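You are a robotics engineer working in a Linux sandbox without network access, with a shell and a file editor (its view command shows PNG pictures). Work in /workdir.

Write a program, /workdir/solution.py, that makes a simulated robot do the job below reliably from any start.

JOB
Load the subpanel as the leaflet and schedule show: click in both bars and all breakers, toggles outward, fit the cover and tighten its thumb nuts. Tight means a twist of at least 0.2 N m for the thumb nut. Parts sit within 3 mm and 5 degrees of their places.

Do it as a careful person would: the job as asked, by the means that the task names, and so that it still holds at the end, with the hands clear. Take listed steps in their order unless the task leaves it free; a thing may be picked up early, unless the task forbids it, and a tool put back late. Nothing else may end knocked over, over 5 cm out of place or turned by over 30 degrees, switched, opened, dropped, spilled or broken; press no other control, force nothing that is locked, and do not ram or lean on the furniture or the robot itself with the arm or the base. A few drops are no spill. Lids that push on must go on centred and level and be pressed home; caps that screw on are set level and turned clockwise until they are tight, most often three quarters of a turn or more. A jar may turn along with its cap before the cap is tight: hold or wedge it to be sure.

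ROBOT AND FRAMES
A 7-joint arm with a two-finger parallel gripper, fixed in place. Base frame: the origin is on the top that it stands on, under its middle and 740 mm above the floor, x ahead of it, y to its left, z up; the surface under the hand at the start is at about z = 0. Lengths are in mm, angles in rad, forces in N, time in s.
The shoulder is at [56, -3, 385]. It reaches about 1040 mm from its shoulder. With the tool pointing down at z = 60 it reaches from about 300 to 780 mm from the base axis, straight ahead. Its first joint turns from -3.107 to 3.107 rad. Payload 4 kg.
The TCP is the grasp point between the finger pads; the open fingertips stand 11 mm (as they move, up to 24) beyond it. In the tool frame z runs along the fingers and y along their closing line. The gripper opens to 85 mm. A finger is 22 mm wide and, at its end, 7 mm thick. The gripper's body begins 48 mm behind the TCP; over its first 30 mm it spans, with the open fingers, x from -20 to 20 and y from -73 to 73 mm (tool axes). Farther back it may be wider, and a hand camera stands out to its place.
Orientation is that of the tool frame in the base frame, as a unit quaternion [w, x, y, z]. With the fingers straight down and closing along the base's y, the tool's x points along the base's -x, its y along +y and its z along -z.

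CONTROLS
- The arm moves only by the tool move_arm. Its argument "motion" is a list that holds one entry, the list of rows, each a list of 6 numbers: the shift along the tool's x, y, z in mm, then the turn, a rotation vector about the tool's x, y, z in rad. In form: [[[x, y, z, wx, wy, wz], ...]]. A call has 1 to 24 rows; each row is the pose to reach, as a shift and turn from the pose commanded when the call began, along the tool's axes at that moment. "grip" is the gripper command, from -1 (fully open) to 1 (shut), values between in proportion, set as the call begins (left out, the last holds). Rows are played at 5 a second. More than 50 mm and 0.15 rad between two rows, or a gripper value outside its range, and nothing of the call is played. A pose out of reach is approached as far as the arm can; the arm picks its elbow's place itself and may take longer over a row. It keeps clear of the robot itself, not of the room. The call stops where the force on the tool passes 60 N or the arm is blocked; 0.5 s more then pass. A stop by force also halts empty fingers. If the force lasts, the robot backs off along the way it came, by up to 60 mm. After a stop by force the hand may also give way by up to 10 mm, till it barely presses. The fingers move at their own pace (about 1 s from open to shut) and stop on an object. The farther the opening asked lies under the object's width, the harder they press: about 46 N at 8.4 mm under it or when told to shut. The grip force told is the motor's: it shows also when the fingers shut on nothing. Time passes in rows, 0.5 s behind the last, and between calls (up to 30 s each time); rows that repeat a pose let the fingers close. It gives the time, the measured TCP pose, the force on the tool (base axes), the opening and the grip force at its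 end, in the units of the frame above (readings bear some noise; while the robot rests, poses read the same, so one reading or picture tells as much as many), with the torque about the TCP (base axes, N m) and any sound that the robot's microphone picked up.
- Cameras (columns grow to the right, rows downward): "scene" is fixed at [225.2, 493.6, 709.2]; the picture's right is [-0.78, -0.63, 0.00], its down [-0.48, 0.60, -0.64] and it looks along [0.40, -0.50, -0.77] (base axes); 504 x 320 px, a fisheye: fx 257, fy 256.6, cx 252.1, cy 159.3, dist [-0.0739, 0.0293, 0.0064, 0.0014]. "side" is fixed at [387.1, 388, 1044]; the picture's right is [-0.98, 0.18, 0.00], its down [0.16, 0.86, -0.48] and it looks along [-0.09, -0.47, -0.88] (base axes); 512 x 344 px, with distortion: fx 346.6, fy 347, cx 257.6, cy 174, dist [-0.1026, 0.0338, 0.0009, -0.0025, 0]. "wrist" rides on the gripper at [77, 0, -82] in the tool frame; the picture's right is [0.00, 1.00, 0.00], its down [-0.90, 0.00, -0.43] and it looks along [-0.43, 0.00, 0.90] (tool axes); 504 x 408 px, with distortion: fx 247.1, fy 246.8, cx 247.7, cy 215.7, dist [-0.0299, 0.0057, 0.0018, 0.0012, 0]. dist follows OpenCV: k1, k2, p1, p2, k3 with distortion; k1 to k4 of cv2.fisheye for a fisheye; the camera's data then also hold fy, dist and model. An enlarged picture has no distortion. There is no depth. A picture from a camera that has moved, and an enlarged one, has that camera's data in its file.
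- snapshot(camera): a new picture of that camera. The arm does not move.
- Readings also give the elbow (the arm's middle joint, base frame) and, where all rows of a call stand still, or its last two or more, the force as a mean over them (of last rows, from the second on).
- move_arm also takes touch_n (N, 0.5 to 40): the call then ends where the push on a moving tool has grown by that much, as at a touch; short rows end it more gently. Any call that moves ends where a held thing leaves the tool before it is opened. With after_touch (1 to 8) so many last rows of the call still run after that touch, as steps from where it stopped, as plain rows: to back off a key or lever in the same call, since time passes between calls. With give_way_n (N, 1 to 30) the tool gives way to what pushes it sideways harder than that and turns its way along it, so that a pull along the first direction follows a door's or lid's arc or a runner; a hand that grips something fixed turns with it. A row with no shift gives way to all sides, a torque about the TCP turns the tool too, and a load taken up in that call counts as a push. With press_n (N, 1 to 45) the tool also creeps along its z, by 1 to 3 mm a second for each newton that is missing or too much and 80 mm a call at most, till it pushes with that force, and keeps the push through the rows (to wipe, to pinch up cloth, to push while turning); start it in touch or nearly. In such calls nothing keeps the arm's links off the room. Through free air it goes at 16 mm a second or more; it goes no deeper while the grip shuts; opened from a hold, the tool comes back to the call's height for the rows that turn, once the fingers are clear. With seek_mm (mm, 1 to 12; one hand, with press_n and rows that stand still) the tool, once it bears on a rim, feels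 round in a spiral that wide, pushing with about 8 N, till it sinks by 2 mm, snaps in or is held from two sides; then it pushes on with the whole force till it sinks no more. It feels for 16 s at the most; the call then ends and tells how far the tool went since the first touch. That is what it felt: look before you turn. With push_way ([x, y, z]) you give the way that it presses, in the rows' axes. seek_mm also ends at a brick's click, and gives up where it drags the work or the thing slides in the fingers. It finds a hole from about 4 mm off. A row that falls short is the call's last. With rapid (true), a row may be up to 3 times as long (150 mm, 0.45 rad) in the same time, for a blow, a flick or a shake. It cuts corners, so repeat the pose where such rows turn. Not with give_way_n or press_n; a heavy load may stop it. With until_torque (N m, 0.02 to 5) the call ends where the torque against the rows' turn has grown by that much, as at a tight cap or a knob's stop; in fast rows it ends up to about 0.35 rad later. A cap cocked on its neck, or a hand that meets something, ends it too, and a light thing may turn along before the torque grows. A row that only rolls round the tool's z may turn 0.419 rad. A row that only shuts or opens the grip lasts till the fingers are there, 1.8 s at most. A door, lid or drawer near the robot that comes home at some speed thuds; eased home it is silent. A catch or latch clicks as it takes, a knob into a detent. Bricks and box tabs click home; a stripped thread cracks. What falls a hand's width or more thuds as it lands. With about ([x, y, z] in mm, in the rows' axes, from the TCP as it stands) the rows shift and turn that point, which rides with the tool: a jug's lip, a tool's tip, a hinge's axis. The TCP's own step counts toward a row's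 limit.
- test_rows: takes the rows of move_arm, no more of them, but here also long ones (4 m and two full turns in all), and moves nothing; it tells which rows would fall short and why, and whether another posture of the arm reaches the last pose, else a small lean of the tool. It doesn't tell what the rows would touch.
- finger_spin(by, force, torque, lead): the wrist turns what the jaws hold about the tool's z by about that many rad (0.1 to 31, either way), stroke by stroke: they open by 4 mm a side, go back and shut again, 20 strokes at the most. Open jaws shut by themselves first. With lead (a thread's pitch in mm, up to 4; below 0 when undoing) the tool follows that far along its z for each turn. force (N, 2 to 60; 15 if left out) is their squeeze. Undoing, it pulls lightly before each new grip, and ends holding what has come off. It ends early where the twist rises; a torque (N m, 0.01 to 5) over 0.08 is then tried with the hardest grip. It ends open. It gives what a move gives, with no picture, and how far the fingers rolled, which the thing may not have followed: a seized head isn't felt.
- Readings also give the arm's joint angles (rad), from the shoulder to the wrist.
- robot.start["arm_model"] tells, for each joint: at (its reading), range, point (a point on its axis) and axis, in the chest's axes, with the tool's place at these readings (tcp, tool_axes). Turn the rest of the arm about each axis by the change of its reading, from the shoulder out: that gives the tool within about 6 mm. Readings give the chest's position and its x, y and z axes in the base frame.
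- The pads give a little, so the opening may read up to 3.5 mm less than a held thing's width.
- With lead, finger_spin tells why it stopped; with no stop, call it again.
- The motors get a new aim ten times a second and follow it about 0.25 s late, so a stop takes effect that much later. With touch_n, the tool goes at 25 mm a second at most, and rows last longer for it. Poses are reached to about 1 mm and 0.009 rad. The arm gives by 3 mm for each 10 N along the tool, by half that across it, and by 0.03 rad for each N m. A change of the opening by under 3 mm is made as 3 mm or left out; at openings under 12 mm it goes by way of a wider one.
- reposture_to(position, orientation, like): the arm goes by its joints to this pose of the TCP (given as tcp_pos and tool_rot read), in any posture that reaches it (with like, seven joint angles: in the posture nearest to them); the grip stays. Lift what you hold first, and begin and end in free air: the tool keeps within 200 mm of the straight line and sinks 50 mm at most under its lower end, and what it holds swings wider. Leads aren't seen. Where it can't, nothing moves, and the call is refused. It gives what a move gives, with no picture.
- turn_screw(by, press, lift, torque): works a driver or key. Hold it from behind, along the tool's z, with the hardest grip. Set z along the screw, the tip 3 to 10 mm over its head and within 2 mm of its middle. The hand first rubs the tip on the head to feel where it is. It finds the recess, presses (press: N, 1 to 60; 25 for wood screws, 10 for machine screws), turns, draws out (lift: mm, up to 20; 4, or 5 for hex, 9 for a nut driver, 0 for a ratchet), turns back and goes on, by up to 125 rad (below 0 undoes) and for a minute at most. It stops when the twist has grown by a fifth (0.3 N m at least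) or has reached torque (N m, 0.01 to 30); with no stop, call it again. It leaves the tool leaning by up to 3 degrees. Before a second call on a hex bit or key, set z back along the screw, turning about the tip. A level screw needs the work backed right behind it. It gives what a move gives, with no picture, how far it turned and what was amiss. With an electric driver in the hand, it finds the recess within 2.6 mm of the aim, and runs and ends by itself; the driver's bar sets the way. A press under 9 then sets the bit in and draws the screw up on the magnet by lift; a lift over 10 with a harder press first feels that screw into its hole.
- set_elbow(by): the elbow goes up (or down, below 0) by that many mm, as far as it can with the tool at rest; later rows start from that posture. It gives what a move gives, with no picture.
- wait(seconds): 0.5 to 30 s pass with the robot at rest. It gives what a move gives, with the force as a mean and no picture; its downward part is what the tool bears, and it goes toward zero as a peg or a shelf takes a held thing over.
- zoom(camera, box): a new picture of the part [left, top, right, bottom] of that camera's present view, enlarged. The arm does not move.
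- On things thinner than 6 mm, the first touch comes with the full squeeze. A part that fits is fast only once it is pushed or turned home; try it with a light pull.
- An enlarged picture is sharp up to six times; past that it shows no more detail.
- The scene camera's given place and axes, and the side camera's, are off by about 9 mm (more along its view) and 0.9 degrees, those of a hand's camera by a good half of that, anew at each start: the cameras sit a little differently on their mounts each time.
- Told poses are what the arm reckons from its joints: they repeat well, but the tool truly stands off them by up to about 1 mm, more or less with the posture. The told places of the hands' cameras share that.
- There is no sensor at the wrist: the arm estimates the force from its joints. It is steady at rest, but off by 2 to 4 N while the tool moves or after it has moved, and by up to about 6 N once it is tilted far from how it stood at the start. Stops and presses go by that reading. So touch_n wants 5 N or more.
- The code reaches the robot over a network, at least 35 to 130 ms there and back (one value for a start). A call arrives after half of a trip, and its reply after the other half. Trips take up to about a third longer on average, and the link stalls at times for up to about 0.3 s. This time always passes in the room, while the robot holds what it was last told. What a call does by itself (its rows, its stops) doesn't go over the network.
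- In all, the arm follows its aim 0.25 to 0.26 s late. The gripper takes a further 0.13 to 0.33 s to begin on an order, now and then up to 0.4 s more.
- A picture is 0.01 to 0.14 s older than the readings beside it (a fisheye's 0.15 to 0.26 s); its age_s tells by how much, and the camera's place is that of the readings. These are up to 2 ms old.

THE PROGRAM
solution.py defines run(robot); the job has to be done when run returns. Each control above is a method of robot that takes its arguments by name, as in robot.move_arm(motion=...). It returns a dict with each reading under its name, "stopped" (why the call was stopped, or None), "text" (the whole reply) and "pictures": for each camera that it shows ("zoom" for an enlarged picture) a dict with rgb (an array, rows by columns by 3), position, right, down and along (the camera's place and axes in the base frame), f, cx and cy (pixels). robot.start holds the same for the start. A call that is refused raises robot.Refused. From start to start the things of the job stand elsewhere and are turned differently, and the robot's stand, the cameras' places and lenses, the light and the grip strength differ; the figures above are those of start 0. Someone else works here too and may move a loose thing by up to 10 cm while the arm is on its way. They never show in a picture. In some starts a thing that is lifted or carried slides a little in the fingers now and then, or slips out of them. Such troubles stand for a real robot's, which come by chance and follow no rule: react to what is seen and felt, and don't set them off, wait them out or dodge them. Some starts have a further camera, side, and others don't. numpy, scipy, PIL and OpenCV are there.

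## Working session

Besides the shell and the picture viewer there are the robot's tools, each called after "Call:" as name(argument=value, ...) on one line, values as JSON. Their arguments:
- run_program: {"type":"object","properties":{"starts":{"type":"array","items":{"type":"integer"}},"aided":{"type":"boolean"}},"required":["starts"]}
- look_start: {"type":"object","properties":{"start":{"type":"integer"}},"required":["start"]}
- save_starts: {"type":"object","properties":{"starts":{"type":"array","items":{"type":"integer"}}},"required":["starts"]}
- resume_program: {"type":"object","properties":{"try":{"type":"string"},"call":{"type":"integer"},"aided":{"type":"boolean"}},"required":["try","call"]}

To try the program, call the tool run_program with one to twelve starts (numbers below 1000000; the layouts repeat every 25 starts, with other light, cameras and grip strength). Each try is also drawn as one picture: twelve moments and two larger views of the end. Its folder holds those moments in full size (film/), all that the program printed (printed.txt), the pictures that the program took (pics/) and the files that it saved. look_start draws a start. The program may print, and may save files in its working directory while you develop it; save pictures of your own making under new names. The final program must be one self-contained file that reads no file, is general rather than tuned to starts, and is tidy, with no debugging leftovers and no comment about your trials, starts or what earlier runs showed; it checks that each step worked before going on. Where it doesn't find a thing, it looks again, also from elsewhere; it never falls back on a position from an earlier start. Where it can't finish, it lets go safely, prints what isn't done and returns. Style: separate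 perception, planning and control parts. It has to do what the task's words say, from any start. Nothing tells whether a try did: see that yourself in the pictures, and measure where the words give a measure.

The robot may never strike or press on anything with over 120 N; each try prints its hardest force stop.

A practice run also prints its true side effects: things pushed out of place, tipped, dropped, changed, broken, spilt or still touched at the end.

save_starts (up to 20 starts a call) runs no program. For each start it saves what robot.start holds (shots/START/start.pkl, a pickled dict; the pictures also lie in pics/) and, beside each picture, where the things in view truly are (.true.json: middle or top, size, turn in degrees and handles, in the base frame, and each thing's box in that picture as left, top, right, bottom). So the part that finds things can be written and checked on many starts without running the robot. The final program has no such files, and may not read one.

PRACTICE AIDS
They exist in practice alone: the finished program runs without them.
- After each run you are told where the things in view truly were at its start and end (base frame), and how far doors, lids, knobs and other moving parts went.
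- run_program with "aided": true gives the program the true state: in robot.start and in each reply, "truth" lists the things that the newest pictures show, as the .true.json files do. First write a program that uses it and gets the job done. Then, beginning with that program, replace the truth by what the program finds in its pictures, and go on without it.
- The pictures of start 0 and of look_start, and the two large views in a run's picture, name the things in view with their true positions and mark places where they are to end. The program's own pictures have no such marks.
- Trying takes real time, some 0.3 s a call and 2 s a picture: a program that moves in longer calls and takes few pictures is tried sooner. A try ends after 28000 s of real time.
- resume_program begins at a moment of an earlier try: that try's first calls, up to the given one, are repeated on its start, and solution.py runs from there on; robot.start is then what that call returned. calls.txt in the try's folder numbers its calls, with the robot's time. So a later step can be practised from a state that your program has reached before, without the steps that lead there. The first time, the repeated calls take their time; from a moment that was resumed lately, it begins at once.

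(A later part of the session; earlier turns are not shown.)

```bash
cd /workdir && cat src/b_things.py
```

```text
# ======================================================================================
# The robot's and the job's things
# ======================================================================================

FULL_OPENING = 85.0
CAMERA_ON_TOOL = frame([76.9, 0, -81.4], Y, np.array([-0.4303, 0, 0.9027]))


def fingertip(opening):
    """How far the fingertips stand beyond the TCP: they swing forward as they close."""
    return np.sqrt(57.5 ** 2 - (opening / 2 - 5.5) ** 2) - 33.2


def link(a, b, half_width, half_thickness):
    """A finger link between two (y, z) points of the tool frame."""
    a, b = np.array([0, *a]), np.array([0, *b])
    return box(half_width, half_thickness, np.linalg.norm(b - a) / 2).at(frame((a + b) / 2, X, b - a))


@lru_cache(maxsize=None)
def fingers(opening):
    pad, tip = opening / 2, fingertip(opening)
    swing = np.arccos((pad - 5.5) / 57.5) - 0.98
    knuckle = (30.6 + 31.8 * np.cos(swing), 31.8 * np.sin(swing) - 83.3)
    return mirrored(solid(
        box(11, (pad, pad + 7.5), (tip - 15, tip)),
        box(11, (pad, pad + 13), (tip - 38, tip - 15)),
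        box(14, (pad + 1, pad + 15), (tip - 52, tip - 37)),
        link((pad + 8, tip - 42), (pad + 30, tip - 51), 14, 7),
        link((13, -78), (pad + 8, tip - 44), 20, 6),
        link((pad + 26, tip - 51), knuckle, 14, 7),
        box(14, (25, knuckle[0] + 7), (-95, knuckle[1] + 5))), Y)


@lru_cache(maxsize=None)
def hand(opening):
    """Fingers, palm, camera and wrist in the tool frame."""
    return fingers(opening) + solid(box(30, 38, (-90, -64)), box(39, 39, (-150, -90)), box(42, 42, (-350, -150)),
                                    box((35, 102), 26, (-135, -70)), box((35, 85), 46, (-185, -145)))


class Shape:
    """A solid with points along the edges that a camera can see on it: those of its boxes, and
    rings (middle, radius, normal). `warm` is the part that is copper or yellow; the rest is grey."""

    def __init__(self, body, step, bevel=0.0, rings=(), drawn=None, warm=Boxes()):
        self.body, self.warm = body, warm
        self.drawn = body if drawn is None else drawn
        corners = body.corners()
        self.low, self.high = corners.min(0), corners.max(0)
        self.middle, self.radius = (self.low + self.high) / 2, np.linalg.norm(self.high - self.low) / 2
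        rows = [self.box_edges(step, bevel)] + [self.ring_edge(step, *ring) for ring in rings]
        self.sharp, self.points, pieces, self.discs = (np.vstack(column) for column in zip(*rows))
        self.tangents, self.lengths = unit(pieces), np.linalg.norm(pieces, axis=1)
        self.outline = ~self.discs.any(1)       # `discs` holds radius times normal for the small rings

    def box_edges(self, step, bevel):
        rows = []
        for middle, half, axes in zip(self.drawn.middle, self.drawn.half, self.drawn.axes):
            for along, s, t in itertools.product(range(3), (-1, 1), (-1, 1)):
                count = int(2 * (half[along] - 1) / step + 0.6)
                u, v = s * axes[:, along - 1], t * axes[:, along - 2]
                for k in range(count):
                    run = (half[along] - 1) * ((2 * k + 1) / count - 1)
                    rows.append([middle + run * axes[:, along] + half[along - 1] * u + half[along - 2] * v,
                                 axes[:, along] * 2 * half[along] / count, u, v])
        point, piece, u, v = np.reshape(rows, (-1, 4, 3)).transpose(1, 0, 2)
        filled = sum((self.drawn.distance(point + 0.2 * (s * u + t * v)) == 0).any(0).astype(int)
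                     for s, t in itertools.product((-1, 1), (-1, 1)))
        rounded = point - bevel * (u + v) * (filled == 1)[:, None]
        keep = filled % 2 == 1
        return point[keep], rounded[keep], piece[keep], 0 * point[keep]

    @staticmethod
    def ring_edge(step, middle, radius, normal=Z):
        pose = frame(middle, Y, normal)
        angles = np.linspace(0, 360, max(6, int(2 * np.pi * radius / step)), endpoint=False)
        points = apply(pose, [radius * heading(angle) for angle in angles])
        pieces = np.cross(normal, points - middle) * 2 * np.pi / len(angles)
        return points, points, pieces, np.tile(normal * radius * (radius < 5), (len(angles), 1))


# The panel's frame: x to the right, y to the back where the lugs are, origin under its middle.
PITCH, COLUMN, SLOT_FLOOR = 25.4, 41.5, 14.0
BAR_COLUMN, BAR_FLOOR = 113.0, 38.0
STUD, STUD_TOP, COVER_SEAT = 107.0, 84.0, 66.0
THREAD = 6.1        # so many turns, of 1 mm each, take a thumb nut home


def bar_holder(x, half_length):
    lips = mirrored(mirrored(box((7.7, 10.2), (20, half_length + 3.1), (BAR_FLOOR, 41.7)), X)
                    + box(7.7, (half_length + 0.7, half_length + 3.1), (BAR_FLOOR, 41.7)), Y)
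    return (box(10.2, half_length + 3.1, (4, BAR_FLOOR)) + lips).at(shift(x, 0, 0))


def panel_shape():
    walls = mirrored(box((142.3, 144.8), 124.8, (4, 65.6)), X) + mirrored(box(142.3, (122.3, 124.8), (4, 65.6)), Y)
    slots = solid(box(84, 91, (4, SLOT_FLOOR)), mirrored(box((80.3, 84), 90, (SLOT_FLOOR, 21.4)), X),
                  *[box(80.3, (k * PITCH - 1, k * PITCH + 1), (SLOT_FLOOR, 18.8)) for k in np.arange(-3.5, 4)])
    bus = box(2.4, 89.5, (SLOT_FLOOR, 25.4))
    body = solid(box(144.8, 124.8, (0, 4)), walls, slots, bus, bar_holder(-BAR_COLUMN, 70),
                 bar_holder(BAR_COLUMN, 45), mirrored(box((27.3, 52.3), (98, 115), (4, 29)), X))
    studs = mirrored(box(5.5, (STUD - 5.5, STUD + 5.5), (4, COVER_SEAT))
                     + box(3, (STUD - 3, STUD + 3), (COVER_SEAT, STUD_TOP)), Y)
    return Shape(body + studs + mirrored(box((33, 47), (100, 114), (29, 35)), X), step=9, drawn=body, warm=bus)


def cover_shape():
    plate = solid(mirrored(box((64.1, 145), 125, (0, 2)), X), mirrored(box(64.1, (91, 125), (0, 2)), Y),
                  box(19.1, 91, (0, 2)))
    holes = [(np.array([0, side * STUD, 2.0]), 3.9) for side in (-1, 1)]
    return Shape(plate + box(8, 66, (2, 18)), step=8, rings=holes, drawn=plate)


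def breaker_shape(poles):
    """Origin under its middle; the toggle sits toward +x, which is to face outward."""
    half = poles * PITCH / 2 - 0.3
    body = solid(box(38, half - 1.4, (0, 5.4)), box(38, half, (5.4, 44)), box(21, half, (44, 58)),
                 box((1.2, 13.9), half - 4.3, (58, 68)))
    return Shape(body, step=4, bevel=0.35)


def bar_shape(length, terminals, copper):
    """Origin under its middle, long along y, the screws on top and the wire holes in the sides."""
    body, rings = box(7, length / 2, (0, 17)), []
    for y in 10.16 * (np.arange(terminals) - (terminals - 1) / 2):
        rings += [(np.array([0, y, 18]), 2.9)] + [(np.array([x, y, 8.5]), 1.9, X) for x in (-7, 7)]
    return Shape(body + box(3, length / 2 - 6, (17, 18)), step=4, bevel=0.15, rings=rings, drawn=body,
                 warm=body if copper else Boxes())


def nut_shape():
    body = solid(*[box(12.4, 3.4, (0, 14)).at(turn(Z, angle)) for angle in range(0, 180, 30)])
    return Shape(body, step=2.5, drawn=Boxes(), rings=[(14 * Z, 12.7), (0 * Z, 12.7), (14 * Z, 3.2)], warm=body)


def board_shape(width, span, lean, foot, printed):
    """A sheet that leans back from its foot, which is the origin, with printed fields."""
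    sheet = box(width / 2, span, (-3, 0)).at(turn(X, 90 - lean))
    return Shape(sheet + foot, step=10, drawn=sheet + printed.at(turn(X, 90 - lean)))


PANEL, COVER, NUT = panel_shape(), cover_shape(), nut_shape()
SINGLE, DOUBLE = breaker_shape(1), breaker_shape(2)
LONG_BAR, SHORT_BAR = bar_shape(140, 13, copper=False), bar_shape(90, 8, copper=True)
LEAFLET = board_shape(420, (8, 308), 30, box(210, (5, 190), (0, 8)), box(200, (102, 189), (0, 0.3)))
STAND = solid(box((-90, 121), (-130, 216), (67, 101)), box(22, 22, (101, 1200)).at(shift(-55, 161, 0)),
              *[box(127, 34, (0, 67)).at(turn(Z, angle)) for angle in range(0, 180, 30)],
              box(50, 50, (101, 440)).at(shift(60, 0, 0)))
PANEL_HULL = box(144.8, 124.8, (0, 65.6))
# The work keeps within this far of the panel, which stands in the middle of the worktop.
FENCE = mirrored(box((670, 2000), 2000, (0, 1200)), X) + mirrored(box(670, (540, 2000), (0, 1200)), Y)


def resting(shape, tip):
    """The pose in which the shape, tipped over like this, lies on the table above the origin."""
    corners = apply(tip, shape.body.corners())
    middle = (corners.min(0) + corners.max(0)) / 2
    return shift(-middle[0], -middle[1], -corners[:, 2].min()) @ tip


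@dataclass(eq=False)
class Grip:
    pose: np.ndarray        # of the tool, in the part's frame
    width: float
    drawback: float = 0.0
    firm: bool = True       # whether the part can be pressed home by it
    square: 'Grip' = None   # what a skewed grip becomes once the closing fingers have turned the part

    def opening(self, in_panel=False):
        """How far the fingers stand open to come to the part and to leave it."""
        return int(min(self.width + (6 if in_panel else 12), FULL_OPENING))


def pinches(closing, width, toward_hand, tip, drawback=0.0, firm=True):
    """The two grips, one for each side of the camera, that put the fingertips' middle at `tip`."""
    return [Grip(frame(tip + fingertip(width) * toward_hand, side * np.cross(closing, toward_hand), -toward_hand),
                 width, drawback, firm) for side in (1, -1)]


def sine_cosine(degrees):
    return np.sin(np.radians(degrees)), np.cos(np.radians(degrees))


def breaker_grips(shape):
    """By the ends of the raised block, either within its width, to go in beside a neighbour, or
    clear of the table when it lies on its side; or else by the body or a shoulder."""
    half, grips = shape.high[1], pinches(X, 42, Z, 45.7 * Z)
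    for side, angle in itertools.product((-1, 1), (8, 15, 22, 30, 37)):
        sin, cos = sine_cosine(angle)
        across = min(0, half - 1.7 - 11 * cos - 12.3 * sin / cos)
        grips += pinches(X, 42, side * sin * Y + cos * Z, side * across * Y + (45.7 + 11 * sin) * Z, 0.5 * sin * cos)
    for side, angle in itertools.product((-1, 1), range(0, 136, 15)):
        sin, cos = sine_cosine(angle)
        across = max(3.5 - half + 11 * abs(cos), half - 25)
        if 15 <= angle <= 105:
            tip = side * across * Y + (45.7 + 11 * sin + 1.3 * max(0, -cos) * (half - across)) * Z
            grips += pinches(X, 42, side * sin * Y + cos * Z, tip, 0.5 * abs(cos))
        grips += pinches(X, 76, side * sin * Y + cos * Z, side * across * Y + 26 * Z, 0.8, False)
        grips += pinches(Y, 2 * half, side * sin * X + cos * Z, 12 * side * sin * X + (26 + 10 * cos) * Z, 0.8, False)
    for side, end, angle in itertools.product((-1, 1), (-1, 1), range(0, 76, 15)):
        sin, cos = sine_cosine(angle)
        tip = end * (23 + 11 * cos) * X + side * max(3.5 - half + 11 * sin, half - 25) * Y + 22 * Z
        grips += pinches(Z, 44, end * sin * X + side * cos * Y, tip, 1.2, False)
    return grips


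def bar_grips(shape):
    """By the sides, which fits into the holder, or by top and bottom."""
    grips, end = [], shape.high[1] - 12
    for angle, along in itertools.product(range(-60, 61, 15), (-end, -16, 0, 16, end)):
        sin, cos = sine_cosine(angle)
        rise, drawback = 11 * abs(sin), 0.6 * sin ** 2 + abs(along) / 40
        grips += pinches(X, 14, sin * Y + cos * Z, (along - 4 * sin) * Y + (4.5 + rise) * Z, drawback, abs(along) < 20)
        for side in (-1, 1):
            tip = (along - 4 * sin) * Y + side * (rise - 4.5) * X + 9 * Z
            grips += pinches(Z, 18, sin * Y + side * cos * X, tip, drawback, False)
    return grips


def tilted_grips(width, height, tilts, yaws):
    """Grips from above across x, the fingertips' lowest corner at this height."""
    grips = []
    for tilt, yaw in itertools.product(tilts, yaws):
        (sin, cos), spin = sine_cosine(tilt), turn(Z, yaw)
        tip = -4 * sin * Y + (height + 11 * abs(sin)) * Z
        grips += pinches(apply(spin, X), width, apply(spin, sin * Y + cos * Z), apply(spin, tip), 2 * sin ** 2)
    return grips


@dataclass(eq=False)
class Model:
    """A shape of part, with the ways that it can be gripped, lie on the table, and be turned in its place."""
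    shape: Shape
    grips: list
    hover: float                # how far over its place it is held to be measured
    yaws: tuple = (0,)
    lying: tuple = (SAME,)      # how it may be found
    fallen: tuple = ()          # how else it may lie after a fall
    parked: tuple = (SAME,)     # how it may be set down

    def rests(self, tips):
        return [resting(self.shape, tip) for tip in tips]


ON_SIDE, ON_END = (turn(X, 90), turn(X, -90)), (turn(Y, 90), turn(Y, -90))
ONE_POLE, TWO_POLE = (Model(shape, breaker_grips(shape), 76, (0,), (SAME, *ON_SIDE), ON_END, (SAME, *ON_SIDE))
                      for shape in (SINGLE, DOUBLE))
LONG, SHORT = (Model(shape, bar_grips(shape), 45, (0, 180), (SAME, turn(Y, 90)), (),
                     (SAME, turn(Y, 90), turn(Y, -90), turn(X, 90), turn(X, -90))) for shape in (LONG_BAR, SHORT_BAR))
PLATE = Model(COVER, tilted_grips(16, 4.5, range(-40, 41, 10), [0]), 32, (0, 180))
KNOB = Model(NUT, tilted_grips(25, 2.5, range(-40, 41, 10), range(0, 180, 30)), 42, range(0, 360, 30))
BREAKERS, BARS = (ONE_POLE, TWO_POLE), (LONG, SHORT)
MODELS = (PLATE, *BREAKERS, *BARS, KNOB)


@dataclass(eq=False)
class Kind:
    """A kind of part. Breakers differ in how light the body is against the table, and in the
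    toggle's shade against the body."""
    name: str
    model: Model
    lightness: float = None
    toggle: tuple = None


DRYER = Kind('dryer breaker', TWO_POLE, -0.55, (0.12, -0.05, 0.3))
RANGE = Kind('range breaker', TWO_POLE, 0.13, (-0.32, 0.97, -0.04))
FIFTEEN = Kind('15 A breaker', ONE_POLE, -0.55, (0.21, -0.49, -0.08))
TWENTY = Kind('20 A breaker', ONE_POLE, 0.13, (-0.45, 0.74, -0.29))
GROUND_FAULT = Kind('ground fault breaker', ONE_POLE, 0.5, (-1.3, 0.0, 0.0))
ARC_FAULT = Kind('arc fault breaker', ONE_POLE, 0.5, (-0.76, -0.14, -0.23))
NEUTRAL_BAR, GROUND_BAR = Kind('neutral bar', LONG), Kind('ground bar', SHORT)
PANEL_COVER, THUMB_NUT = Kind('cover', PLATE), Kind('thumb nut', KNOB)
KINDS = [DRYER, RANGE, FIFTEEN, TWENTY, GROUND_FAULT, ARC_FAULT, NEUTRAL_BAR, GROUND_BAR, PANEL_COVER, THUMB_NUT]


@dataclass(eq=False)
class Place:
    """Where a part belongs, in the panel's frame."""
    kind: Kind
    pose: np.ndarray
    where: str


def column(name, side, kinds):
    """The places of one column of the schedule, from the lugs to the front, toggles outward."""
    places, edge = [], 3.5 * PITCH
    for number, kind in enumerate(kinds, 1):
        width = PITCH * (2 if kind.model is TWO_POLE else 1)
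        pose = shift(side * COLUMN, edge - width / 2, SLOT_FLOOR) @ turn(Z, 90 - 90 * side)
        places.append(Place(kind, pose, f'{name} column, place {number}'))
        edge -= width
    return places


# In the leaflet's order.
PLACES = [Place(NEUTRAL_BAR, shift(-BAR_COLUMN, 0, BAR_FLOOR), 'left holder'),
          Place(GROUND_BAR, shift(BAR_COLUMN, 0, BAR_FLOOR), 'right holder'),
          *column('left', -1, [DRYER, FIFTEEN, GROUND_FAULT, FIFTEEN, FIFTEEN, GROUND_FAULT]),
          *column('right', 1, [TWENTY, ARC_FAULT, TWENTY, RANGE, ARC_FAULT, TWENTY]),
          Place(PANEL_COVER, shift(0, 0, COVER_SEAT), 'on the studs'),
          Place(THUMB_NUT, shift(0, STUD, COVER_SEAT + 2), 'back stud'),
          Place(THUMB_NUT, shift(0, -STUD, COVER_SEAT + 2), 'front stud')]


def schedule_entry(place):
    """The field that the schedule shows for a breaker, and the label in it."""
    side, (_, along, _) = np.sign(place.pose[0, 3]), place.pose[:3, 3]
    half = 1.083 * place.kind.model.shape.high[1] - 0.4
    entry = box((5 * side, 99 * side), half, (0, 0.3)) + box((55 * side, 89 * side), half - 5, (0.3, 0.6))
    return entry.at(shift(0, 135.5 + 1.083 * along, 0))


SCHEDULE_BOARD = board_shape(220, (15, 315), 25, box(80, (-8, 70), (0, 20)),
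                             solid(*(schedule_entry(place) for place in PLACES if place.kind.model in BREAKERS)))
# What shows of the loaded panel through the cover.
LOADED = Shape(solid(*(place.kind.model.shape.body.at(place.pose) for place in PLACES if place.kind.model in BREAKERS)),
               step=5, bevel=0.35, rings=[(np.array([0, side * STUD, STUD_TOP]), 3.0) for side in (-1, 1)])
```

```bash
cd /workdir && cat src/c_vision.py
```

```text
# ======================================================================================
# Perception: pictures, and fitting a shape's edges to them
# ======================================================================================

class View:
    """A picture of the hand camera, with the place of the camera and of the fingers."""

    def __init__(self, picture, told, opening, mount):
        self.rgb = picture['rgb']
        self.tone = cv2.GaussianBlur(np.sqrt(self.rgb.astype(np.float32) + 4), (0, 0), 0.7)
        self.size = np.array(self.rgb.shape[1::-1])
        self.focal = np.array([picture['f'], picture.get('fy', picture['f'])], float)
        self.centre = np.array([picture['cx'], picture['cy']], float)
        self.distortion = picture.get('dist', np.zeros(5))
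        self.told, self.tool = told, told @ inverse(CAMERA_ON_TOOL)
        self.fingers = (fingers(int(round(opening))) + box(30, 38, (-90, -64))).at(self.tool)
        self.remount(mount)

    def remount(self, mount):
        """Takes account of how the camera truly sits on its mount."""
        self.pose = self.told @ mount
        self.eye = self.pose[:3, 3]

    def project(self, points):
        local = (points - self.eye) @ self.pose[:3, :3]
        depth = np.maximum(local[..., 2], 1e-3)
        x, y = np.clip(local[..., 0] / depth, -2, 2), np.clip(local[..., 1] / depth, -2, 2)
        k1, k2, p1, p2, k3 = self.distortion
        r2 = x * x + y * y
        radial = 1 + r2 * (k1 + r2 * (k2 + r2 * k3))
        bent = np.stack([x * radial + 2 * p1 * x * y + p2 * (r2 + 2 * x * x),
                         y * radial + 2 * p2 * x * y + p1 * (r2 + 2 * y * y)], -1)
        return bent * self.focal + self.centre

    def grain(self, point):
        """The size of a pixel there, in mm."""
        return np.linalg.norm(point - self.eye) / self.focal[0]

    def frames(self, points, border=4):
        pixels = self.project(points)
        return ((pixels > border) & (pixels < self.size - 1 - border)).all(-1)

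    def shows(self, points, blockers):
        """Tells which points lie in the picture with neither the fingers nor a blocker before them."""
        shown = self.frames(points)
        if shown.any():
            middle = points[shown].mean(0)
            spread = np.linalg.norm(points[shown] - middle, axis=1).max()
            sight = np.linspace(middle, self.eye, int(np.linalg.norm(self.eye - middle) / 30) + 2)
            blockers = self.fingers.grown(1.5) + blockers
            near = blockers[blockers.distance(sight).min(1) < spread + 15]
            shown[shown] = ~near.hide(points[shown], self.eye)
        return shown

    def sample(self, image, pixels):
        flat = pixels.reshape(len(pixels), -1, 2).astype(np.float32)
        values = cv2.remap(image, flat, None, cv2.INTER_LINEAR, borderMode=cv2.BORDER_REPLICATE)
        return values.reshape(pixels.shape[:-1] + image.shape[2:])

    def colours(self, points):
        return self.sample(self.rgb, self.project(points)) if len(points) else np.zeros((0, 3))


@dataclass
class Edges:
    """What pictures show across a shape's edges: per edge point, the nearest steps in colour."""
    point: np.ndarray
    across: np.ndarray
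    pixel: np.ndarray       # mm per pixel across the edge
    length: np.ndarray      # of the point's piece of edge, in pixels
    offset: np.ndarray
    strength: np.ndarray

    @staticmethod
    def joined(parts):
        return Edges(*(np.concatenate(column) for column in zip(*(vars(part).values() for part in parts))))

    def match(self, moved, spread):
        """Offset and weight of the step that suits each point best once it has moved across."""
        spread = np.maximum(spread, 0.7 * self.pixel)[:, None]
        weight = self.strength * np.exp(-0.5 * ((self.offset - moved[..., None]) / spread) ** 2)
        best = weight.argmax(-1)
        return self.offset[np.arange(len(self.point)), best], weight.max(-1)

    def slopes(self, pivot):
        """How far each point moves across its edge for a shift, and a turn about the pivot."""
        return np.hstack([self.across, np.cross(self.point - pivot, self.across)])


def find_edges(shape, pose, view, reach, blockers):
    """Looks for colour steps within `reach` of each visible edge point; None if there are few."""
    eye = apply(inverse(pose), view.eye)
    sight, grain = unit(shape.points - eye), np.linalg.norm(shape.points - eye, axis=1) / view.focal[0]
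    facing = np.linalg.norm(np.cross(sight, shape.tangents), axis=1)
    resolved = shape.outline | (abs((sight * shape.discs).sum(1)) > 2.5 * grain)
    seen = (facing > 0.3) & resolved & view.frames(apply(pose, shape.points))
    seen[seen] = ~shape.body.grown(-0.15).hide(shape.sharp[seen], eye)
    seen[seen] = view.shows(apply(pose, shape.points[seen]), blockers)
    if seen.sum() < 6:
        return None
    point, tangent = apply(pose, shape.points[seen]), shape.tangents[seen] @ pose[:3, :3].T
    across = unit(np.cross(point - view.eye, tangent))
    at = view.project(point)
    along = unit(view.project(point + 0.5 * tangent) - at)
    normal = along[:, ::-1] * [-1, 1]
    per_mm = ((view.project(point + 0.5 * across) - at) * normal).sum(1) * 2
    normal, pixel = normal * np.sign(per_mm)[:, None], 1 / abs(per_mm)
    span = int(np.clip(reach / np.median(pixel), 2, 60)) + 2
    run = np.arange(-span, span + 0.1, 0.5)
    grid = (at[:, None, None] + run[:, None, None] * normal[:, None, None]
            + np.array([-1.5, 0, 1.5])[:, None] * along[:, None, None])
    strip = view.sample(view.tone, grid)
    profile = strip.mean(2)
    step = np.linalg.norm(profile[:, 2:] - profile[:, :-2], axis=2)
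    askew = np.linalg.norm(strip[:, 2:-2, 2] - strip[:, 2:-2, 0], axis=2) / 3
    before, here, after = step[:, :-2], step[:, 1:-1], step[:, 2:]
    peak = (here > before) & (here >= after)
    offset = run[2:-2] + 0.25 * (before - after) / np.minimum(before + after - 2 * here, -1e-6)
    clear = np.maximum(here - askew, 0) * peak
    strength = clear ** 2 / (clear ** 2 + 0.3 ** 2)
    order = np.argsort(-strength * (1 - 0.3 * abs(run[2:-2]) / span), axis=1)[:, :5]
    strength = np.pad(np.take_along_axis(strength, order, 1), ((0, 0), (0, 5 - order.shape[1])))
    offset = np.pad(np.take_along_axis(offset * peak, order, 1), ((0, 0), (0, 5 - order.shape[1])))
    return Edges(point, across, pixel, (shape.lengths * facing / grain)[seen], offset * pixel[:, None], strength)


def settle(edges, slopes, spread, start=None, known=0.0, worth=20):
    """Least squares on the matched steps, drawn ever tighter. The unknowns are scaled so that
    1 is their usual size; `known` is how far they have strayed from their usual value already.
    The points err together, so they count as no more than `worth` independent ones."""
    change = np.zeros(slopes.shape[1]) if start is None else start
    for width in np.geomspace(max(spread, 0.25), 0.25, 6):
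        offset, weight = edges.match(slopes @ change, width)
        weight = weight * worth / max(weight.sum(), worth) / (0.25 * edges.pixel ** 2 + 0.25 ** 2)
        system = slopes.T @ (slopes * weight[:, None]) + np.eye(len(change))
        change = np.linalg.solve(system, slopes.T @ (weight * offset) - known)
    return change


def scan(edges, slopes, reach):
    """The best of a grid of values of the first three unknowns, and the grid's step in mm."""
    step = max(reach / 5, 0.8 * np.median(edges.pixel))
    ticks = np.arange(-int(reach / step), int(reach / step) + 1) * step
    scale = np.percentile(abs(slopes[:, :3]), 95, axis=0) + 1e-3
    grid = np.array(list(itertools.product(*[ticks[abs(ticks) <= 3 * s] / s for s in scale])))
    some = slice(None, None, len(slopes) // 200 + 1)
    few = Edges(*(column[some] for column in vars(edges).values()))
    votes = few.match(grid @ slopes[some, :3].T, 0.6 * step)[1] @ few.length
    return np.pad(grid[votes.argmax()], (0, slopes.shape[1] - 3)), step


def freedom(shifts, turns):
    """The ways that a thing may move, as columns (shift, turn in rad) of their usual size. The
    first two shifts and the first turn are the ones that are searched widely."""
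    columns = [np.r_[v, 0, 0, 0] for v in shifts] + [np.r_[0, 0, 0, np.radians(v)] for v in turns]
    columns.insert(2, columns.pop(len(shifts)))
    return np.column_stack(columns)


FLAT = freedom([10 * X, 10 * Y], [10 * Z])
NEARLY_FLAT = freedom([2 * X, 2 * Y, 0.6 * Z], [2 * Z, 0.15 * X, 0.15 * Y])
ALMOST_FIXED = freedom([1.5 * X, 1.5 * Y, 1.0 * Z], [0.3 * Z, 0.15 * X, 0.15 * Y])
ANY_WAY = freedom([10 * X, 10 * Y, 10 * Z], [10 * Z, 5 * X, 5 * Y])


@dataclass
class Fit:
    pose: np.ndarray
    score: float = 0.0      # the share of the visible edges that the pictures bear out
    seen: float = 0.0       # how many edge points were visible, against all in the shape's outline
    weight: float = 0.0     # how many pixels of edge speak for it, beyond what chance gives


def fit(shape, pose, views, ways, reach, blockers=Boxes()):
    """Moves the shape in the given ways until its edges lie on those of the pictures."""
    result, total = Fit(pose), np.zeros(ways.shape[1])
    for window in [reach] + [w for w in (3.0, 1.2) if w < reach]:
        found = [find_edges(shape, result.pose, view, 1.3 * window, blockers) for view in views]
        if not any(found):
            return Fit(result.pose)
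        edges = Edges.joined([part for part in found if part])
        pivot = apply(result.pose, shape.middle)
        slopes = edges.slopes(pivot) @ ways
        start, spread = scan(edges, slopes, window) if window == reach > 1.5 else (None, window / 3)
        change = settle(edges, slopes, spread, start, total)
        total += change
        motion = ways @ change
        matched = edges.match(slopes @ change, 0.4)[1]
        result = Fit(shift(motion[:3]) @ about(pivot, twist(motion[3:])) @ result.pose, matched.mean(),
                     len(slopes) / shape.outline.sum(), (matched - 0.3) @ edges.length)
    return result


def fit_in_hand(shape, grip, was_up, view, blockers):
    """Where a part lies between the pads, and whether it has slid there. Unless it has, its slant and
    its height along `was_up` (in its own frame) are known from the table that it was taken off."""
    pose, closing = view.tool @ inverse(grip.pose), view.tool[:3, 1]
    up = pose[:3, :3] @ was_up
    level = np.cross(closing, up)
    unmoved = fit(shape, pose, [view], freedom([2 * level, 0.6 * up, 0.5 * closing],
                                               [0.15 * closing, 0.3 * up, 0.15 * level]), 4, blockers)
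    ways = freedom([2 * level, 2 * up, 0.5 * closing], [2.5 * closing, 0.4 * up, 0.4 * level])
    pinch = apply(view.tool, (fingertip(grip.width) - 7) * Z)
    guesses = [shift(-drop * unit(Z - closing * closing[2])) @ about(pinch, turn(closing, angle)) @ pose
               for drop in range(0, 36, 5) for angle in np.r_[-45:46:7.5]]
    moved = max((fit(shape, guess, [view], ways, 4, blockers) for guess in guesses
                 if shape.body.at(guess).distance(pinch[None]).min() < 9), key=lambda each: each.weight, default=unmoved)
    distance, angle = difference(moved.pose @ shift(shape.middle), unmoved.pose @ shift(shape.middle))
    slid = moved.weight > (1.35 if distance > 3 or angle > 7 else 2.2) * unmoved.weight + 20
    return moved if slid else unmoved, slid


def calibrate(shape, pose, views):
    """Finds how the camera sits on its mount, and the pose of a thing that it saw from several sides."""
    usual = np.r_[[6.0] * 3, [0.012] * 3]
    mount, total = SAME, np.zeros(9)
    for view in views:
        view.remount(mount)
    loose = [fit(shape, fit(shape, pose, [view], FLAT, 22).pose, [view], ANY_WAY, 5) for view in views]
    good = [(view, each.pose) for view, each in zip(views, loose) if each.score > 0.7 * max(f.score for f in loose)]
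    for stage in range(4):
        found, slopes = [], []
        for view, own_pose in good:
            edges = find_edges(shape, own_pose if stage == 0 else pose, view, 2.0, Boxes())
            if stage == 0:
                moved = edges.point - apply(pose @ inverse(own_pose), edges.point)
                edges.offset = edges.match(np.zeros(len(moved)), 0.5)[0][:, None] + (moved * edges.across).sum(1)[:, None]
                edges.strength = edges.strength.max(1, keepdims=True)
            on_mount = -edges.slopes(view.eye) @ np.kron(np.eye(2), view.pose[:3, :3]) * usual
            found.append(edges)
            slopes.append(np.hstack([on_mount, edges.slopes(pose[:3, 3]) @ FLAT * 10]))
        change = settle(Edges.joined(found), np.vstack(slopes), 20 if stage == 0 else 1.0, None, total, 1000)
        total += change
        mount = mount @ shift(change[:3] * usual[:3]) @ twist(change[3:6] * usual[3:])
        motion = FLAT @ change[6:] * 10
        pose = shift(motion[:3]) @ about(pose[:3, 3], twist(motion[3:])) @ pose
        for view in views:
            view.remount(mount)
    return mount, fit(shape, pose, views, FLAT, 1.2)
```

```bash
cd /workdir && cat src/d_search.py
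```

```text
# ======================================================================================
# Perception: searching the table for things
# ======================================================================================

def shade(rgb):
    """Lightness, warmth (red over blue) and greenness of colours, each on a log scale."""
    return np.log(np.asarray(rgb, np.float32) + 8) @ np.float32([[1 / 3, 1, -0.5], [1 / 3, 0, 1], [1 / 3, -1, -0.5]])


def table_shade(views):
    """The shade of the wooden top, which makes up the warmer part of the ground round the robot."""
    ground = np.array([radius * heading(angle) for radius in range(200, 600, 20) for angle in range(-90, 90, 3)])
    shades = np.vstack([shade(view.colours(ground[view.shows(ground, Boxes())])) for view in views])
    return np.median(shades[shades[:, 1] > np.percentile(shades[:, 1], 45)], axis=0)


class PlanMap:
    """The edges and tints that several pictures agree on, as seen from straight above, level by level."""
    WAYS = 12
    GREY, NOT_GREY, WARM, NOT_WARM = range(WAYS, WAYS + 4)

    def __init__(self, views, table, low, high, cell, blockers=Boxes()):
        self.views, self.table, self.blockers = views, table, blockers
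        self.low, self.cell = np.array(low[:2], float), cell
        self.size = ((np.array(high[:2]) - self.low) / cell).astype(int) // 4 * 4
        self.levels = {}

    def layer(self, view, height):
        """One picture laid flat at this height: edge directions (as doubled angles), warmth and weight."""
        columns, rows = ((np.arange(n // 4) * 4 + 1.5) * self.cell + start for n, start in zip(self.size, self.low))
        points = np.stack(np.meshgrid(columns, rows, height), -1)[:, :, 0]
        steepness = unit(view.eye - points)[..., 2]
        usable = view.frames(points, 6) & (steepness > 0.55)
        if not usable.any():
            return 0.0
        usable[usable] = ~(view.fingers.grown(3) + self.blockers).hide(points[usable], view.eye)
        weight = cv2.erode((usable * steepness ** 4).astype(np.float32), np.ones((2, 2)))
        pixels, weight = (cv2.resize(a.astype(np.float32), self.size) for a in (view.project(points), weight))
        per_cell = self.cell * view.focal[0] / (view.eye[2] - height)
        flat = view.sample(cv2.GaussianBlur(view.tone, (0, 0), 0.4 * per_cell), pixels)
        dx, dy = cv2.Sobel(flat, -1, 1, 0, scale=1 / 8), cv2.Sobel(flat, -1, 0, 1, scale=1 / 8)
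        xx, yy, xy = (cv2.transform(a * b, np.ones((1, 3))) for a, b in ((dx, dx), (dy, dy), (dx, dy)))
        energy = xx + yy + 0.45 ** 2
        warmth = 2 * np.log(flat[..., 0] / flat[..., 2]) - self.table[1]
        return np.stack([(xx - yy) / energy, 2 * xy / energy, warmth, np.ones_like(xx)]) * weight

    def level(self, height):
        """Votes (up to 100) in each cell for an edge facing each of the ways, and for the tints."""
        if height not in self.levels:
            total = np.zeros((4, *self.size[::-1]), np.float32)
            for view in self.views:
                total += self.layer(view, height)
            cos, sin, warmth, sure = total / (total[3] + 0.03)
            doubled = 2 * np.pi * np.arange(self.WAYS) / self.WAYS
            edges = [np.maximum(cos * np.cos(a) + sin * np.sin(a), -0.2) for a in doubled]
            grey, warm = (np.clip(10 * sign * warmth - 1.4, -1, 1) * sure for sign in (-1, 1))
            self.levels[height] = [(100 * image).astype(np.int16) for image in edges + [grey, -grey, warm, -warm]]
        return self.levels[height]

    def match(self, shape, rest, count):
        """The most likely poses of a shape that rests like this."""
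        points, facing, tint = plan_marks(shape, rest)
        levels = [self.level(int(round(z / 8) * 8)) for z in points[:, 2]]
        radius = np.linalg.norm(points[:, :2], axis=1).max()
        pad = int(radius / self.cell) + 2
        padded = {id(level): [np.pad(image, pad) for image in level] for level in {id(l): l for l in levels}.values()}
        width, depth = self.size
        best, best_yaw = np.zeros((depth, width), np.int16), np.zeros((depth, width), np.float32)
        for yaw in np.arange(-180, 180, np.degrees(1.5 * self.cell / radius)):
            cells = np.rint(apply(turn(Z, yaw), points)[:, :2] / self.cell).astype(int) + pad
            ways = np.rint((facing + np.radians(yaw)) / np.pi * self.WAYS).astype(int) % self.WAYS
            votes = np.zeros_like(best)
            for level, channel, (u, v) in zip(levels, np.where(tint, tint, ways), cells):
                votes += padded[id(level)][channel][v:v + depth, u:u + width]
            best_yaw[votes > best] = yaw
            np.maximum(best, votes, out=best)
        found = []
        for _ in range(count):
            v, u = np.unravel_index(best.argmax(), best.shape)
            if best[v, u] < 15 * len(points):
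                break
            pose = shift(*(self.low + self.cell * np.array([u, v])), 0) @ turn(Z, best_yaw[v, u]) @ rest
            found.append(Fit(pose, best[v, u] / 100 / len(points)))
            cv2.circle(best, (int(u), int(v)), int(max(0.3 * radius, 12) / self.cell), 0, -1)
        return found


def plan_marks(shape, rest):
    """What a resting shape shows from above: points, with the way that the edge there faces or
    else the tint to be found there. Points just round the shape are to show the table."""
    def some(rows, count):
        return np.resize(dice.permutation(rows), (count * bool(len(rows)), 5))

    dice = np.random.default_rng(0)
    points, tangents = apply(rest, shape.points), shape.tangents @ rest[:3, :3].T
    upper = shape.outline & (abs(tangents[:, 2]) < 0.1) & (points[:, 2] > 1)
    for side in range(0, 360, 90):
        eye = apply(inverse(rest), 5000 * Z + 100 * heading(side))
        upper &= ~shape.body.grown(-0.15).hide(shape.sharp + 0.5 * rest[2, :3], eye)
    marks = [some(np.column_stack([points, np.arctan2(tangents[:, 0], -tangents[:, 1]), 0 * upper])[upper], 96)]

    body, margin = shape.body.at(rest), 2 + 0.03 * shape.radius
    spots = dice.uniform(-1, 1, (3000, 3)) * (shape.radius + 4 * margin) * (X + Y)
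    tops = spots + body.top(spots)[:, None] * Z
    around = np.array([body.top(spots + margin * k * heading(a)) > 0 for k in (1, 3) for a in range(0, 360, 45)])
    warm = (shape.warm.at(rest).distance(tops) < 1.5).any(0)
    inner = around[:8].all(0) & (tops[:, 2] > 0)
    beside = around[8:].any(0) & ~around[:8].any(0) & (tops[:, 2] == 0)
    outside = PlanMap.NOT_GREY if (inner & ~warm).any() else PlanMap.NOT_WARM
    for chosen, tint in ((inner & ~warm, PlanMap.GREY), (inner & warm, PlanMap.WARM), (beside, outside)):
        marks.append(some(np.column_stack([tops, 0 * warm, tint + 0 * warm])[chosen], 32))
    marks = np.vstack(marks)
    return marks[:, :3], marks[:, 3], marks[:, 4].astype(int)


def shown_share(view, shape, pose, blockers):
    return view.shows(apply(pose, shape.points[::len(shape.points) // 30 + 1]) + 0.5 * Z, blockers).mean()


def covered(view, points, blockers):
    """Tells round which points on the table a picture shows enough to find a part there."""
    framed = np.all([view.shows(points + 30 * heading(angle), Boxes()) for angle in range(0, 360, 90)], axis=0)
    return framed & view.shows(points, blockers) & (unit(view.eye - points)[:, 2] > 0.72)


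def best_views(views, shape, pose, blockers, count=3):
    """The pictures that show most of a thing, and most sharply."""
    worth = np.array([shown_share(view, shape, pose, blockers) ** 2 / view.grain(pose[:3, 3]) for view in views])
    return [views[i] for i in np.argsort(-worth)[:count] if worth[i] > 0.15 * worth.max()]


def face_shades(boxes, share, solids, views, steepest=-0.5):
    """The shades that pictures show on the faces of some boxes; `steepest` leaves out upright faces."""
    points, normals = boxes.faces(share)
    shades = [np.zeros((0, 3))]
    for view in views:
        facing = points[((unit(view.eye - points) * normals).sum(1) > 0.35) & (normals[:, 2] > steepest)]
        shades.append(shade(view.colours(facing[view.shows(facing, solids)])))
    return np.vstack(shades)


def breaker_misfits(model, pose, views, blockers, table):
    """How badly the colours of body and toggle suit each kind of breaker of this width."""
    boxes = model.shape.body.at(pose)
    body = face_shades(boxes[1:3], 0.6, boxes + blockers, views, steepest=0.5)
    toggle = face_shades(boxes[3:], 0.45, boxes + blockers, views)
    misfits = {}
    for kind in (kind for kind in KINDS if kind.model is model):
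        misfits[kind] = abs(np.median(body[:, 0]) - table[0] - kind.lightness) if len(body) else 0.5
        if len(body) and len(toggle):
            seen, due = np.array([np.median(toggle, 0) - np.median(body, 0), kind.toggle]) * [0.4, 1, 2]
            misfits[kind] += np.linalg.norm(seen - due * np.clip(seen @ due / (due @ due), 0.6, 1.6))
        else:
            misfits[kind] += 0.25
    return misfits


def screw_evidence(shape, pose, views, blockers):
    """Above 0 where the pictures show screws on the bar's top or a plain bottom, below 0 for the opposite."""
    along = np.arange(5 - shape.high[1], shape.high[1] - 5, 0.5).reshape(-1, 20)
    evidence = 0.0
    for view, (height, sign) in itertools.product(views, ((17.6, 1), (-0.2, -1))):
        points = apply(pose, along[..., None] * Y + height * Z)
        slant = sign * unit(view.eye - points[:, 10]) @ pose[:3, 2]
        usable = (slant > 0.3) & (view.grain(points[0, 0]) < 2.2 * slant)
        usable &= view.shows(points[:, 0], blockers) & view.shows(points[:, -1], blockers)
        if usable.sum() >= 3:
            profile = shade(view.colours(points[usable])).mean(0)
            ripple = np.linalg.norm(np.fft.rfft(profile, axis=0)[1:4]) / 10
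            evidence += sign * np.clip(np.log(ripple / 0.025), -1, 1)
    return evidence


@dataclass(eq=False)
class Part:
    model: Model
    pose: np.ndarray
    score: float = 0.0
    misfits: dict = field(default_factory=dict)     # how badly it suits each kind
    grain: float = np.inf                           # mm per pixel in the sharpest picture of it
    screws: float = 0.0                             # how clearly a bar's screws were seen

    @property
    def kind(self):
        return min(self.misfits, key=self.misfits.get)

    @property
    def sharp(self):
        return self.grain < (1.5 if self.model is PLATE else 1.0)

    @property
    def middle(self):
        return apply(self.pose, self.model.shape.middle)

    @property
    def body(self):
        return self.model.shape.body.at(self.pose)

    @property
    def hull(self):
        """The body, with the cover counted as one block."""
        return box(145, 125, (0, 18)).at(self.pose) if self.model is PLATE else self.body


def leading(guesses):
    """The guesses that are promising and not far behind a rival at the same spot."""
    middles, scores = np.array([guess.middle[:2] for guess in guesses]), np.array([guess.score for guess in guesses])
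    return [guess for guess, middle in zip(guesses, middles)
            if guess.score > max(0.3, scores[np.linalg.norm(middles - middle, axis=1) < 25].max() - 0.12)]


def judge(model, guess, views, blockers, table):
    """Fits a part near the guess. An upright breaker has the same outline either way round."""
    views = best_views(views, model.shape, guess, blockers)
    yaws = (0, 180) if model in BREAKERS and guess[2, 2] > 0.9 else (0,)
    return max((score_part(model, guess @ turn(Z, yaw), views, blockers, table) for yaw in yaws),
               key=lambda part: part.score)


def score_part(model, guess, views, blockers, table):
    """The part that fits near the guess, scored by its edges and its colours."""
    shape = model.shape
    found = fit(shape, guess, views, FLAT, 5, blockers)
    part = Part(model, found.pose, misfits={kind: 0.0 for kind in KINDS if kind.model is model})
    warmth = face_shades(part.body[:3] if model in BREAKERS else part.body, 0.7, part.body + blockers, views)[:, 1]
    if found.score > 0.2 and len(warmth):
        tinted = (warmth - table[1]) * (1 if len(shape.warm) else -1) > 0.08
        part.score = found.score * min(1, found.seen / 0.2) * min(1, tinted.mean() / 0.7)
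        part.grain = min(view.grain(part.middle) for view in views)
    if part.score and model in BREAKERS:
        part.misfits = breaker_misfits(model, part.pose, views, blockers, table)
        part.score -= 0.25 * min(part.misfits[part.kind], 0.8)
    if part.score and model in BARS:
        part.screws = screw_evidence(shape, part.pose, views, blockers)
        if part.screws < 0:
            part.pose, part.screws = part.pose @ about(8.5 * Z, turn(Y, 180)), -part.screws
    return part


class Scene:
    """What is known of the worktop: the panel, the boards behind it, and the parts."""
    FAMILIES = ((PLATE,), BREAKERS, (LONG,), (SHORT,), (KNOB,))

    def __init__(self, table):
        self.table = table
        self.panel, self.boards = None, {}
        self.loose, self.fitted = [], []

    def fixtures(self):
        return solid(STAND, FENCE.at(self.panel), *(shape.body.at(pose) for shape, pose in self.boards.items()))

    def solids(self, without=None, with_panel=True):
        parts = [part.body for part in self.loose + self.fitted if part is not without]
        return solid(self.fixtures(), *parts, *([PANEL.body.at(self.panel)] if with_panel else []))

    def move_panel(self, pose):
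        """Takes over a newer sighting of the panel, which stays flat on the table."""
        pose = frame(pose[:3, 3] * (X + Y), pose[:3, 0], Z)
        for part in self.fitted:
            part.pose = pose @ inverse(self.panel) @ part.pose
        self.panel = pose

    def region(self):
        corners = box(630, (-400, 440), 0).at(self.panel).corners()
        return np.maximum(corners.min(0)[:2], REACH[0]), np.minimum(corners.max(0)[:2], REACH[1])

    def ground(self):
        """Points all over the part of the worktop where something may lie within reach."""
        points = apply(self.panel, [(x, y, 10) for x in range(-600, 601, 40) for y in range(-340, 421, 40)])
        taken = (self.fixtures() + PANEL_HULL.at(self.panel)).distance(points).min(0) < 15
        return points[~taken & (np.linalg.norm((points - SHOULDER)[:, :2], axis=1) < 900)]

    def candidates(self, kind, doubtful):
        """The loose parts that are of this kind, or may be for all that was seen of them."""
        family = next(family for family in self.FAMILIES if kind.model in family)
        return [part for part in self.loose
                if part.kind is kind or part.model in family and (doubtful or not part.sharp)]

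    def panel_guesses(self, views):
        return [found.pose for found in PlanMap(views, self.table, *REACH, 5.0).match(PANEL, SAME, 3)]

    def find_boards(self, views):
        """Looks for the leaflet and the schedule, which stand behind the panel and face its front."""
        guesses = [self.panel @ shift(x, y, 0) for x in range(-500, 501, 40) for y in range(200, 321, 40)]
        self.boards = {}
        for shape in (LEAFLET, SCHEDULE_BOARD):
            blockers = self.fixtures() + PANEL_HULL.at(self.panel)
            fits = [fit(shape, guess, best_views(views, shape, guess, blockers, 2), FLAT, 30, blockers)
                    for guess, gap in zip(guesses, shape.body.gaps(guesses, blockers)) if gap > -15]
            found = max(fits, key=lambda each: each.weight, default=Fit(SAME))
            if found.score > 0.35:
                self.boards[shape] = found.pose

    def track(self, views):
        """Refits the loose parts in view; drops and returns those that are no longer there."""
        gone = []
        for part in self.loose:
            blockers = self.solids(without=part)
            if max(shown_share(view, part.model.shape, part.pose, blockers) for view in views) > 0.75:
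                now = judge(part.model, part.pose, views, blockers, self.table)
                if now.score > LIKELY and now.grain < 1.5 * part.grain:
                    vars(part).update(vars(now))
                elif now.score < UNLIKELY:
                    gone.append(part)
        self.loose = [part for part in self.loose if part not in gone]
        return gone

    def search(self, views, low, high, models, thorough=False):
        """Adds the parts of these models that the pictures show in a region, or corrects them.
        A thorough search also tries the places and the ways to lie that only a fall brings about."""
        fixed, plan = self.fixtures() + PANEL_HULL.at(self.panel), None
        for family in self.FAMILIES:
            if not any(model in models and self.due(model) for model in family):
                continue
            if PLATE in family:
                self.search_map(PlanMap(views, self.table, low, high, 5.0, fixed), family, thorough)
            else:
                plan = plan or PlanMap(views, self.table, low, high, 3.0, fixed if thorough else fixed + self.cover())
                self.search_map(plan, family, thorough)
        for model in MODELS:
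            if sum(part.model is model and part.score > SURE for part in self.loose) >= self.due(model):
                self.loose = [part for part in self.loose if part.model is not model or part.score > SURE]

    def due(self, model):
        """How many parts of this model are still to be fitted."""
        return sum(place.kind.model is model for place in PLACES) - sum(part.model is model for part in self.fitted)

    def cover(self):
        return solid(*(part.hull for part in self.loose if part.model is PLATE))

    def search_map(self, plan, family, thorough):
        guesses = [Part(model, found.pose, found.score) for model in family
                   for rest in model.rests(model.lying + model.fallen * thorough)
                   for found in plan.match(model.shape, rest, 20 if family is BREAKERS else 6)]
        rivals = {}
        for guess in leading([guess for guess in guesses if guess.body.gaps(SAME, plan.blockers)[0] > -7]):
            beside = [part.body for part in self.loose if part.body.gaps(SAME, guess.body)[0] > -4]
            part = judge(guess.model, guess.pose, plan.views, solid(plan.blockers, *beside), self.table)
            rivals[part] = np.clip(guess.score - LIKELY, 0, 0.17) * (family is BREAKERS)
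        for part in sorted(rivals, key=lambda rival: -rival.score):
            on_cover = part.model is not PLATE and part.body.gaps(SAME, self.cover())[0] < -3
            needed = SURE if on_cover else LIKELY - rivals[part]        # less where the plan speaks strongly for it
            if part.score > needed and part.body.gaps(SAME, plan.blockers)[0] > -3:
                self.admit(replace(part, pose=shift(2 * on_cover * Z) @ part.pose))

    def admit(self, part):
        """Takes a sighting in, unless it overlaps a part that is better founded."""
        def merit(sighting):
            return sighting.score * {LONG: 0.6, SHORT: 0.6, KNOB: 0.45}.get(sighting.model, 1)

        clashes = [other for other in self.loose if part.body.gaps(SAME, other.body)[0] < -4
                   or part.model is other.model is PLATE]
        if all(merit(part) > merit(other) and part.grain < 1.5 * other.grain for other in clashes):
            self.loose = [other for other in self.loose if other not in clashes] + [part]


SURE, LIKELY, UNLIKELY = 0.5, 0.33, 0.2     # scores
REACH = (-450, -950), (950, 950)
```

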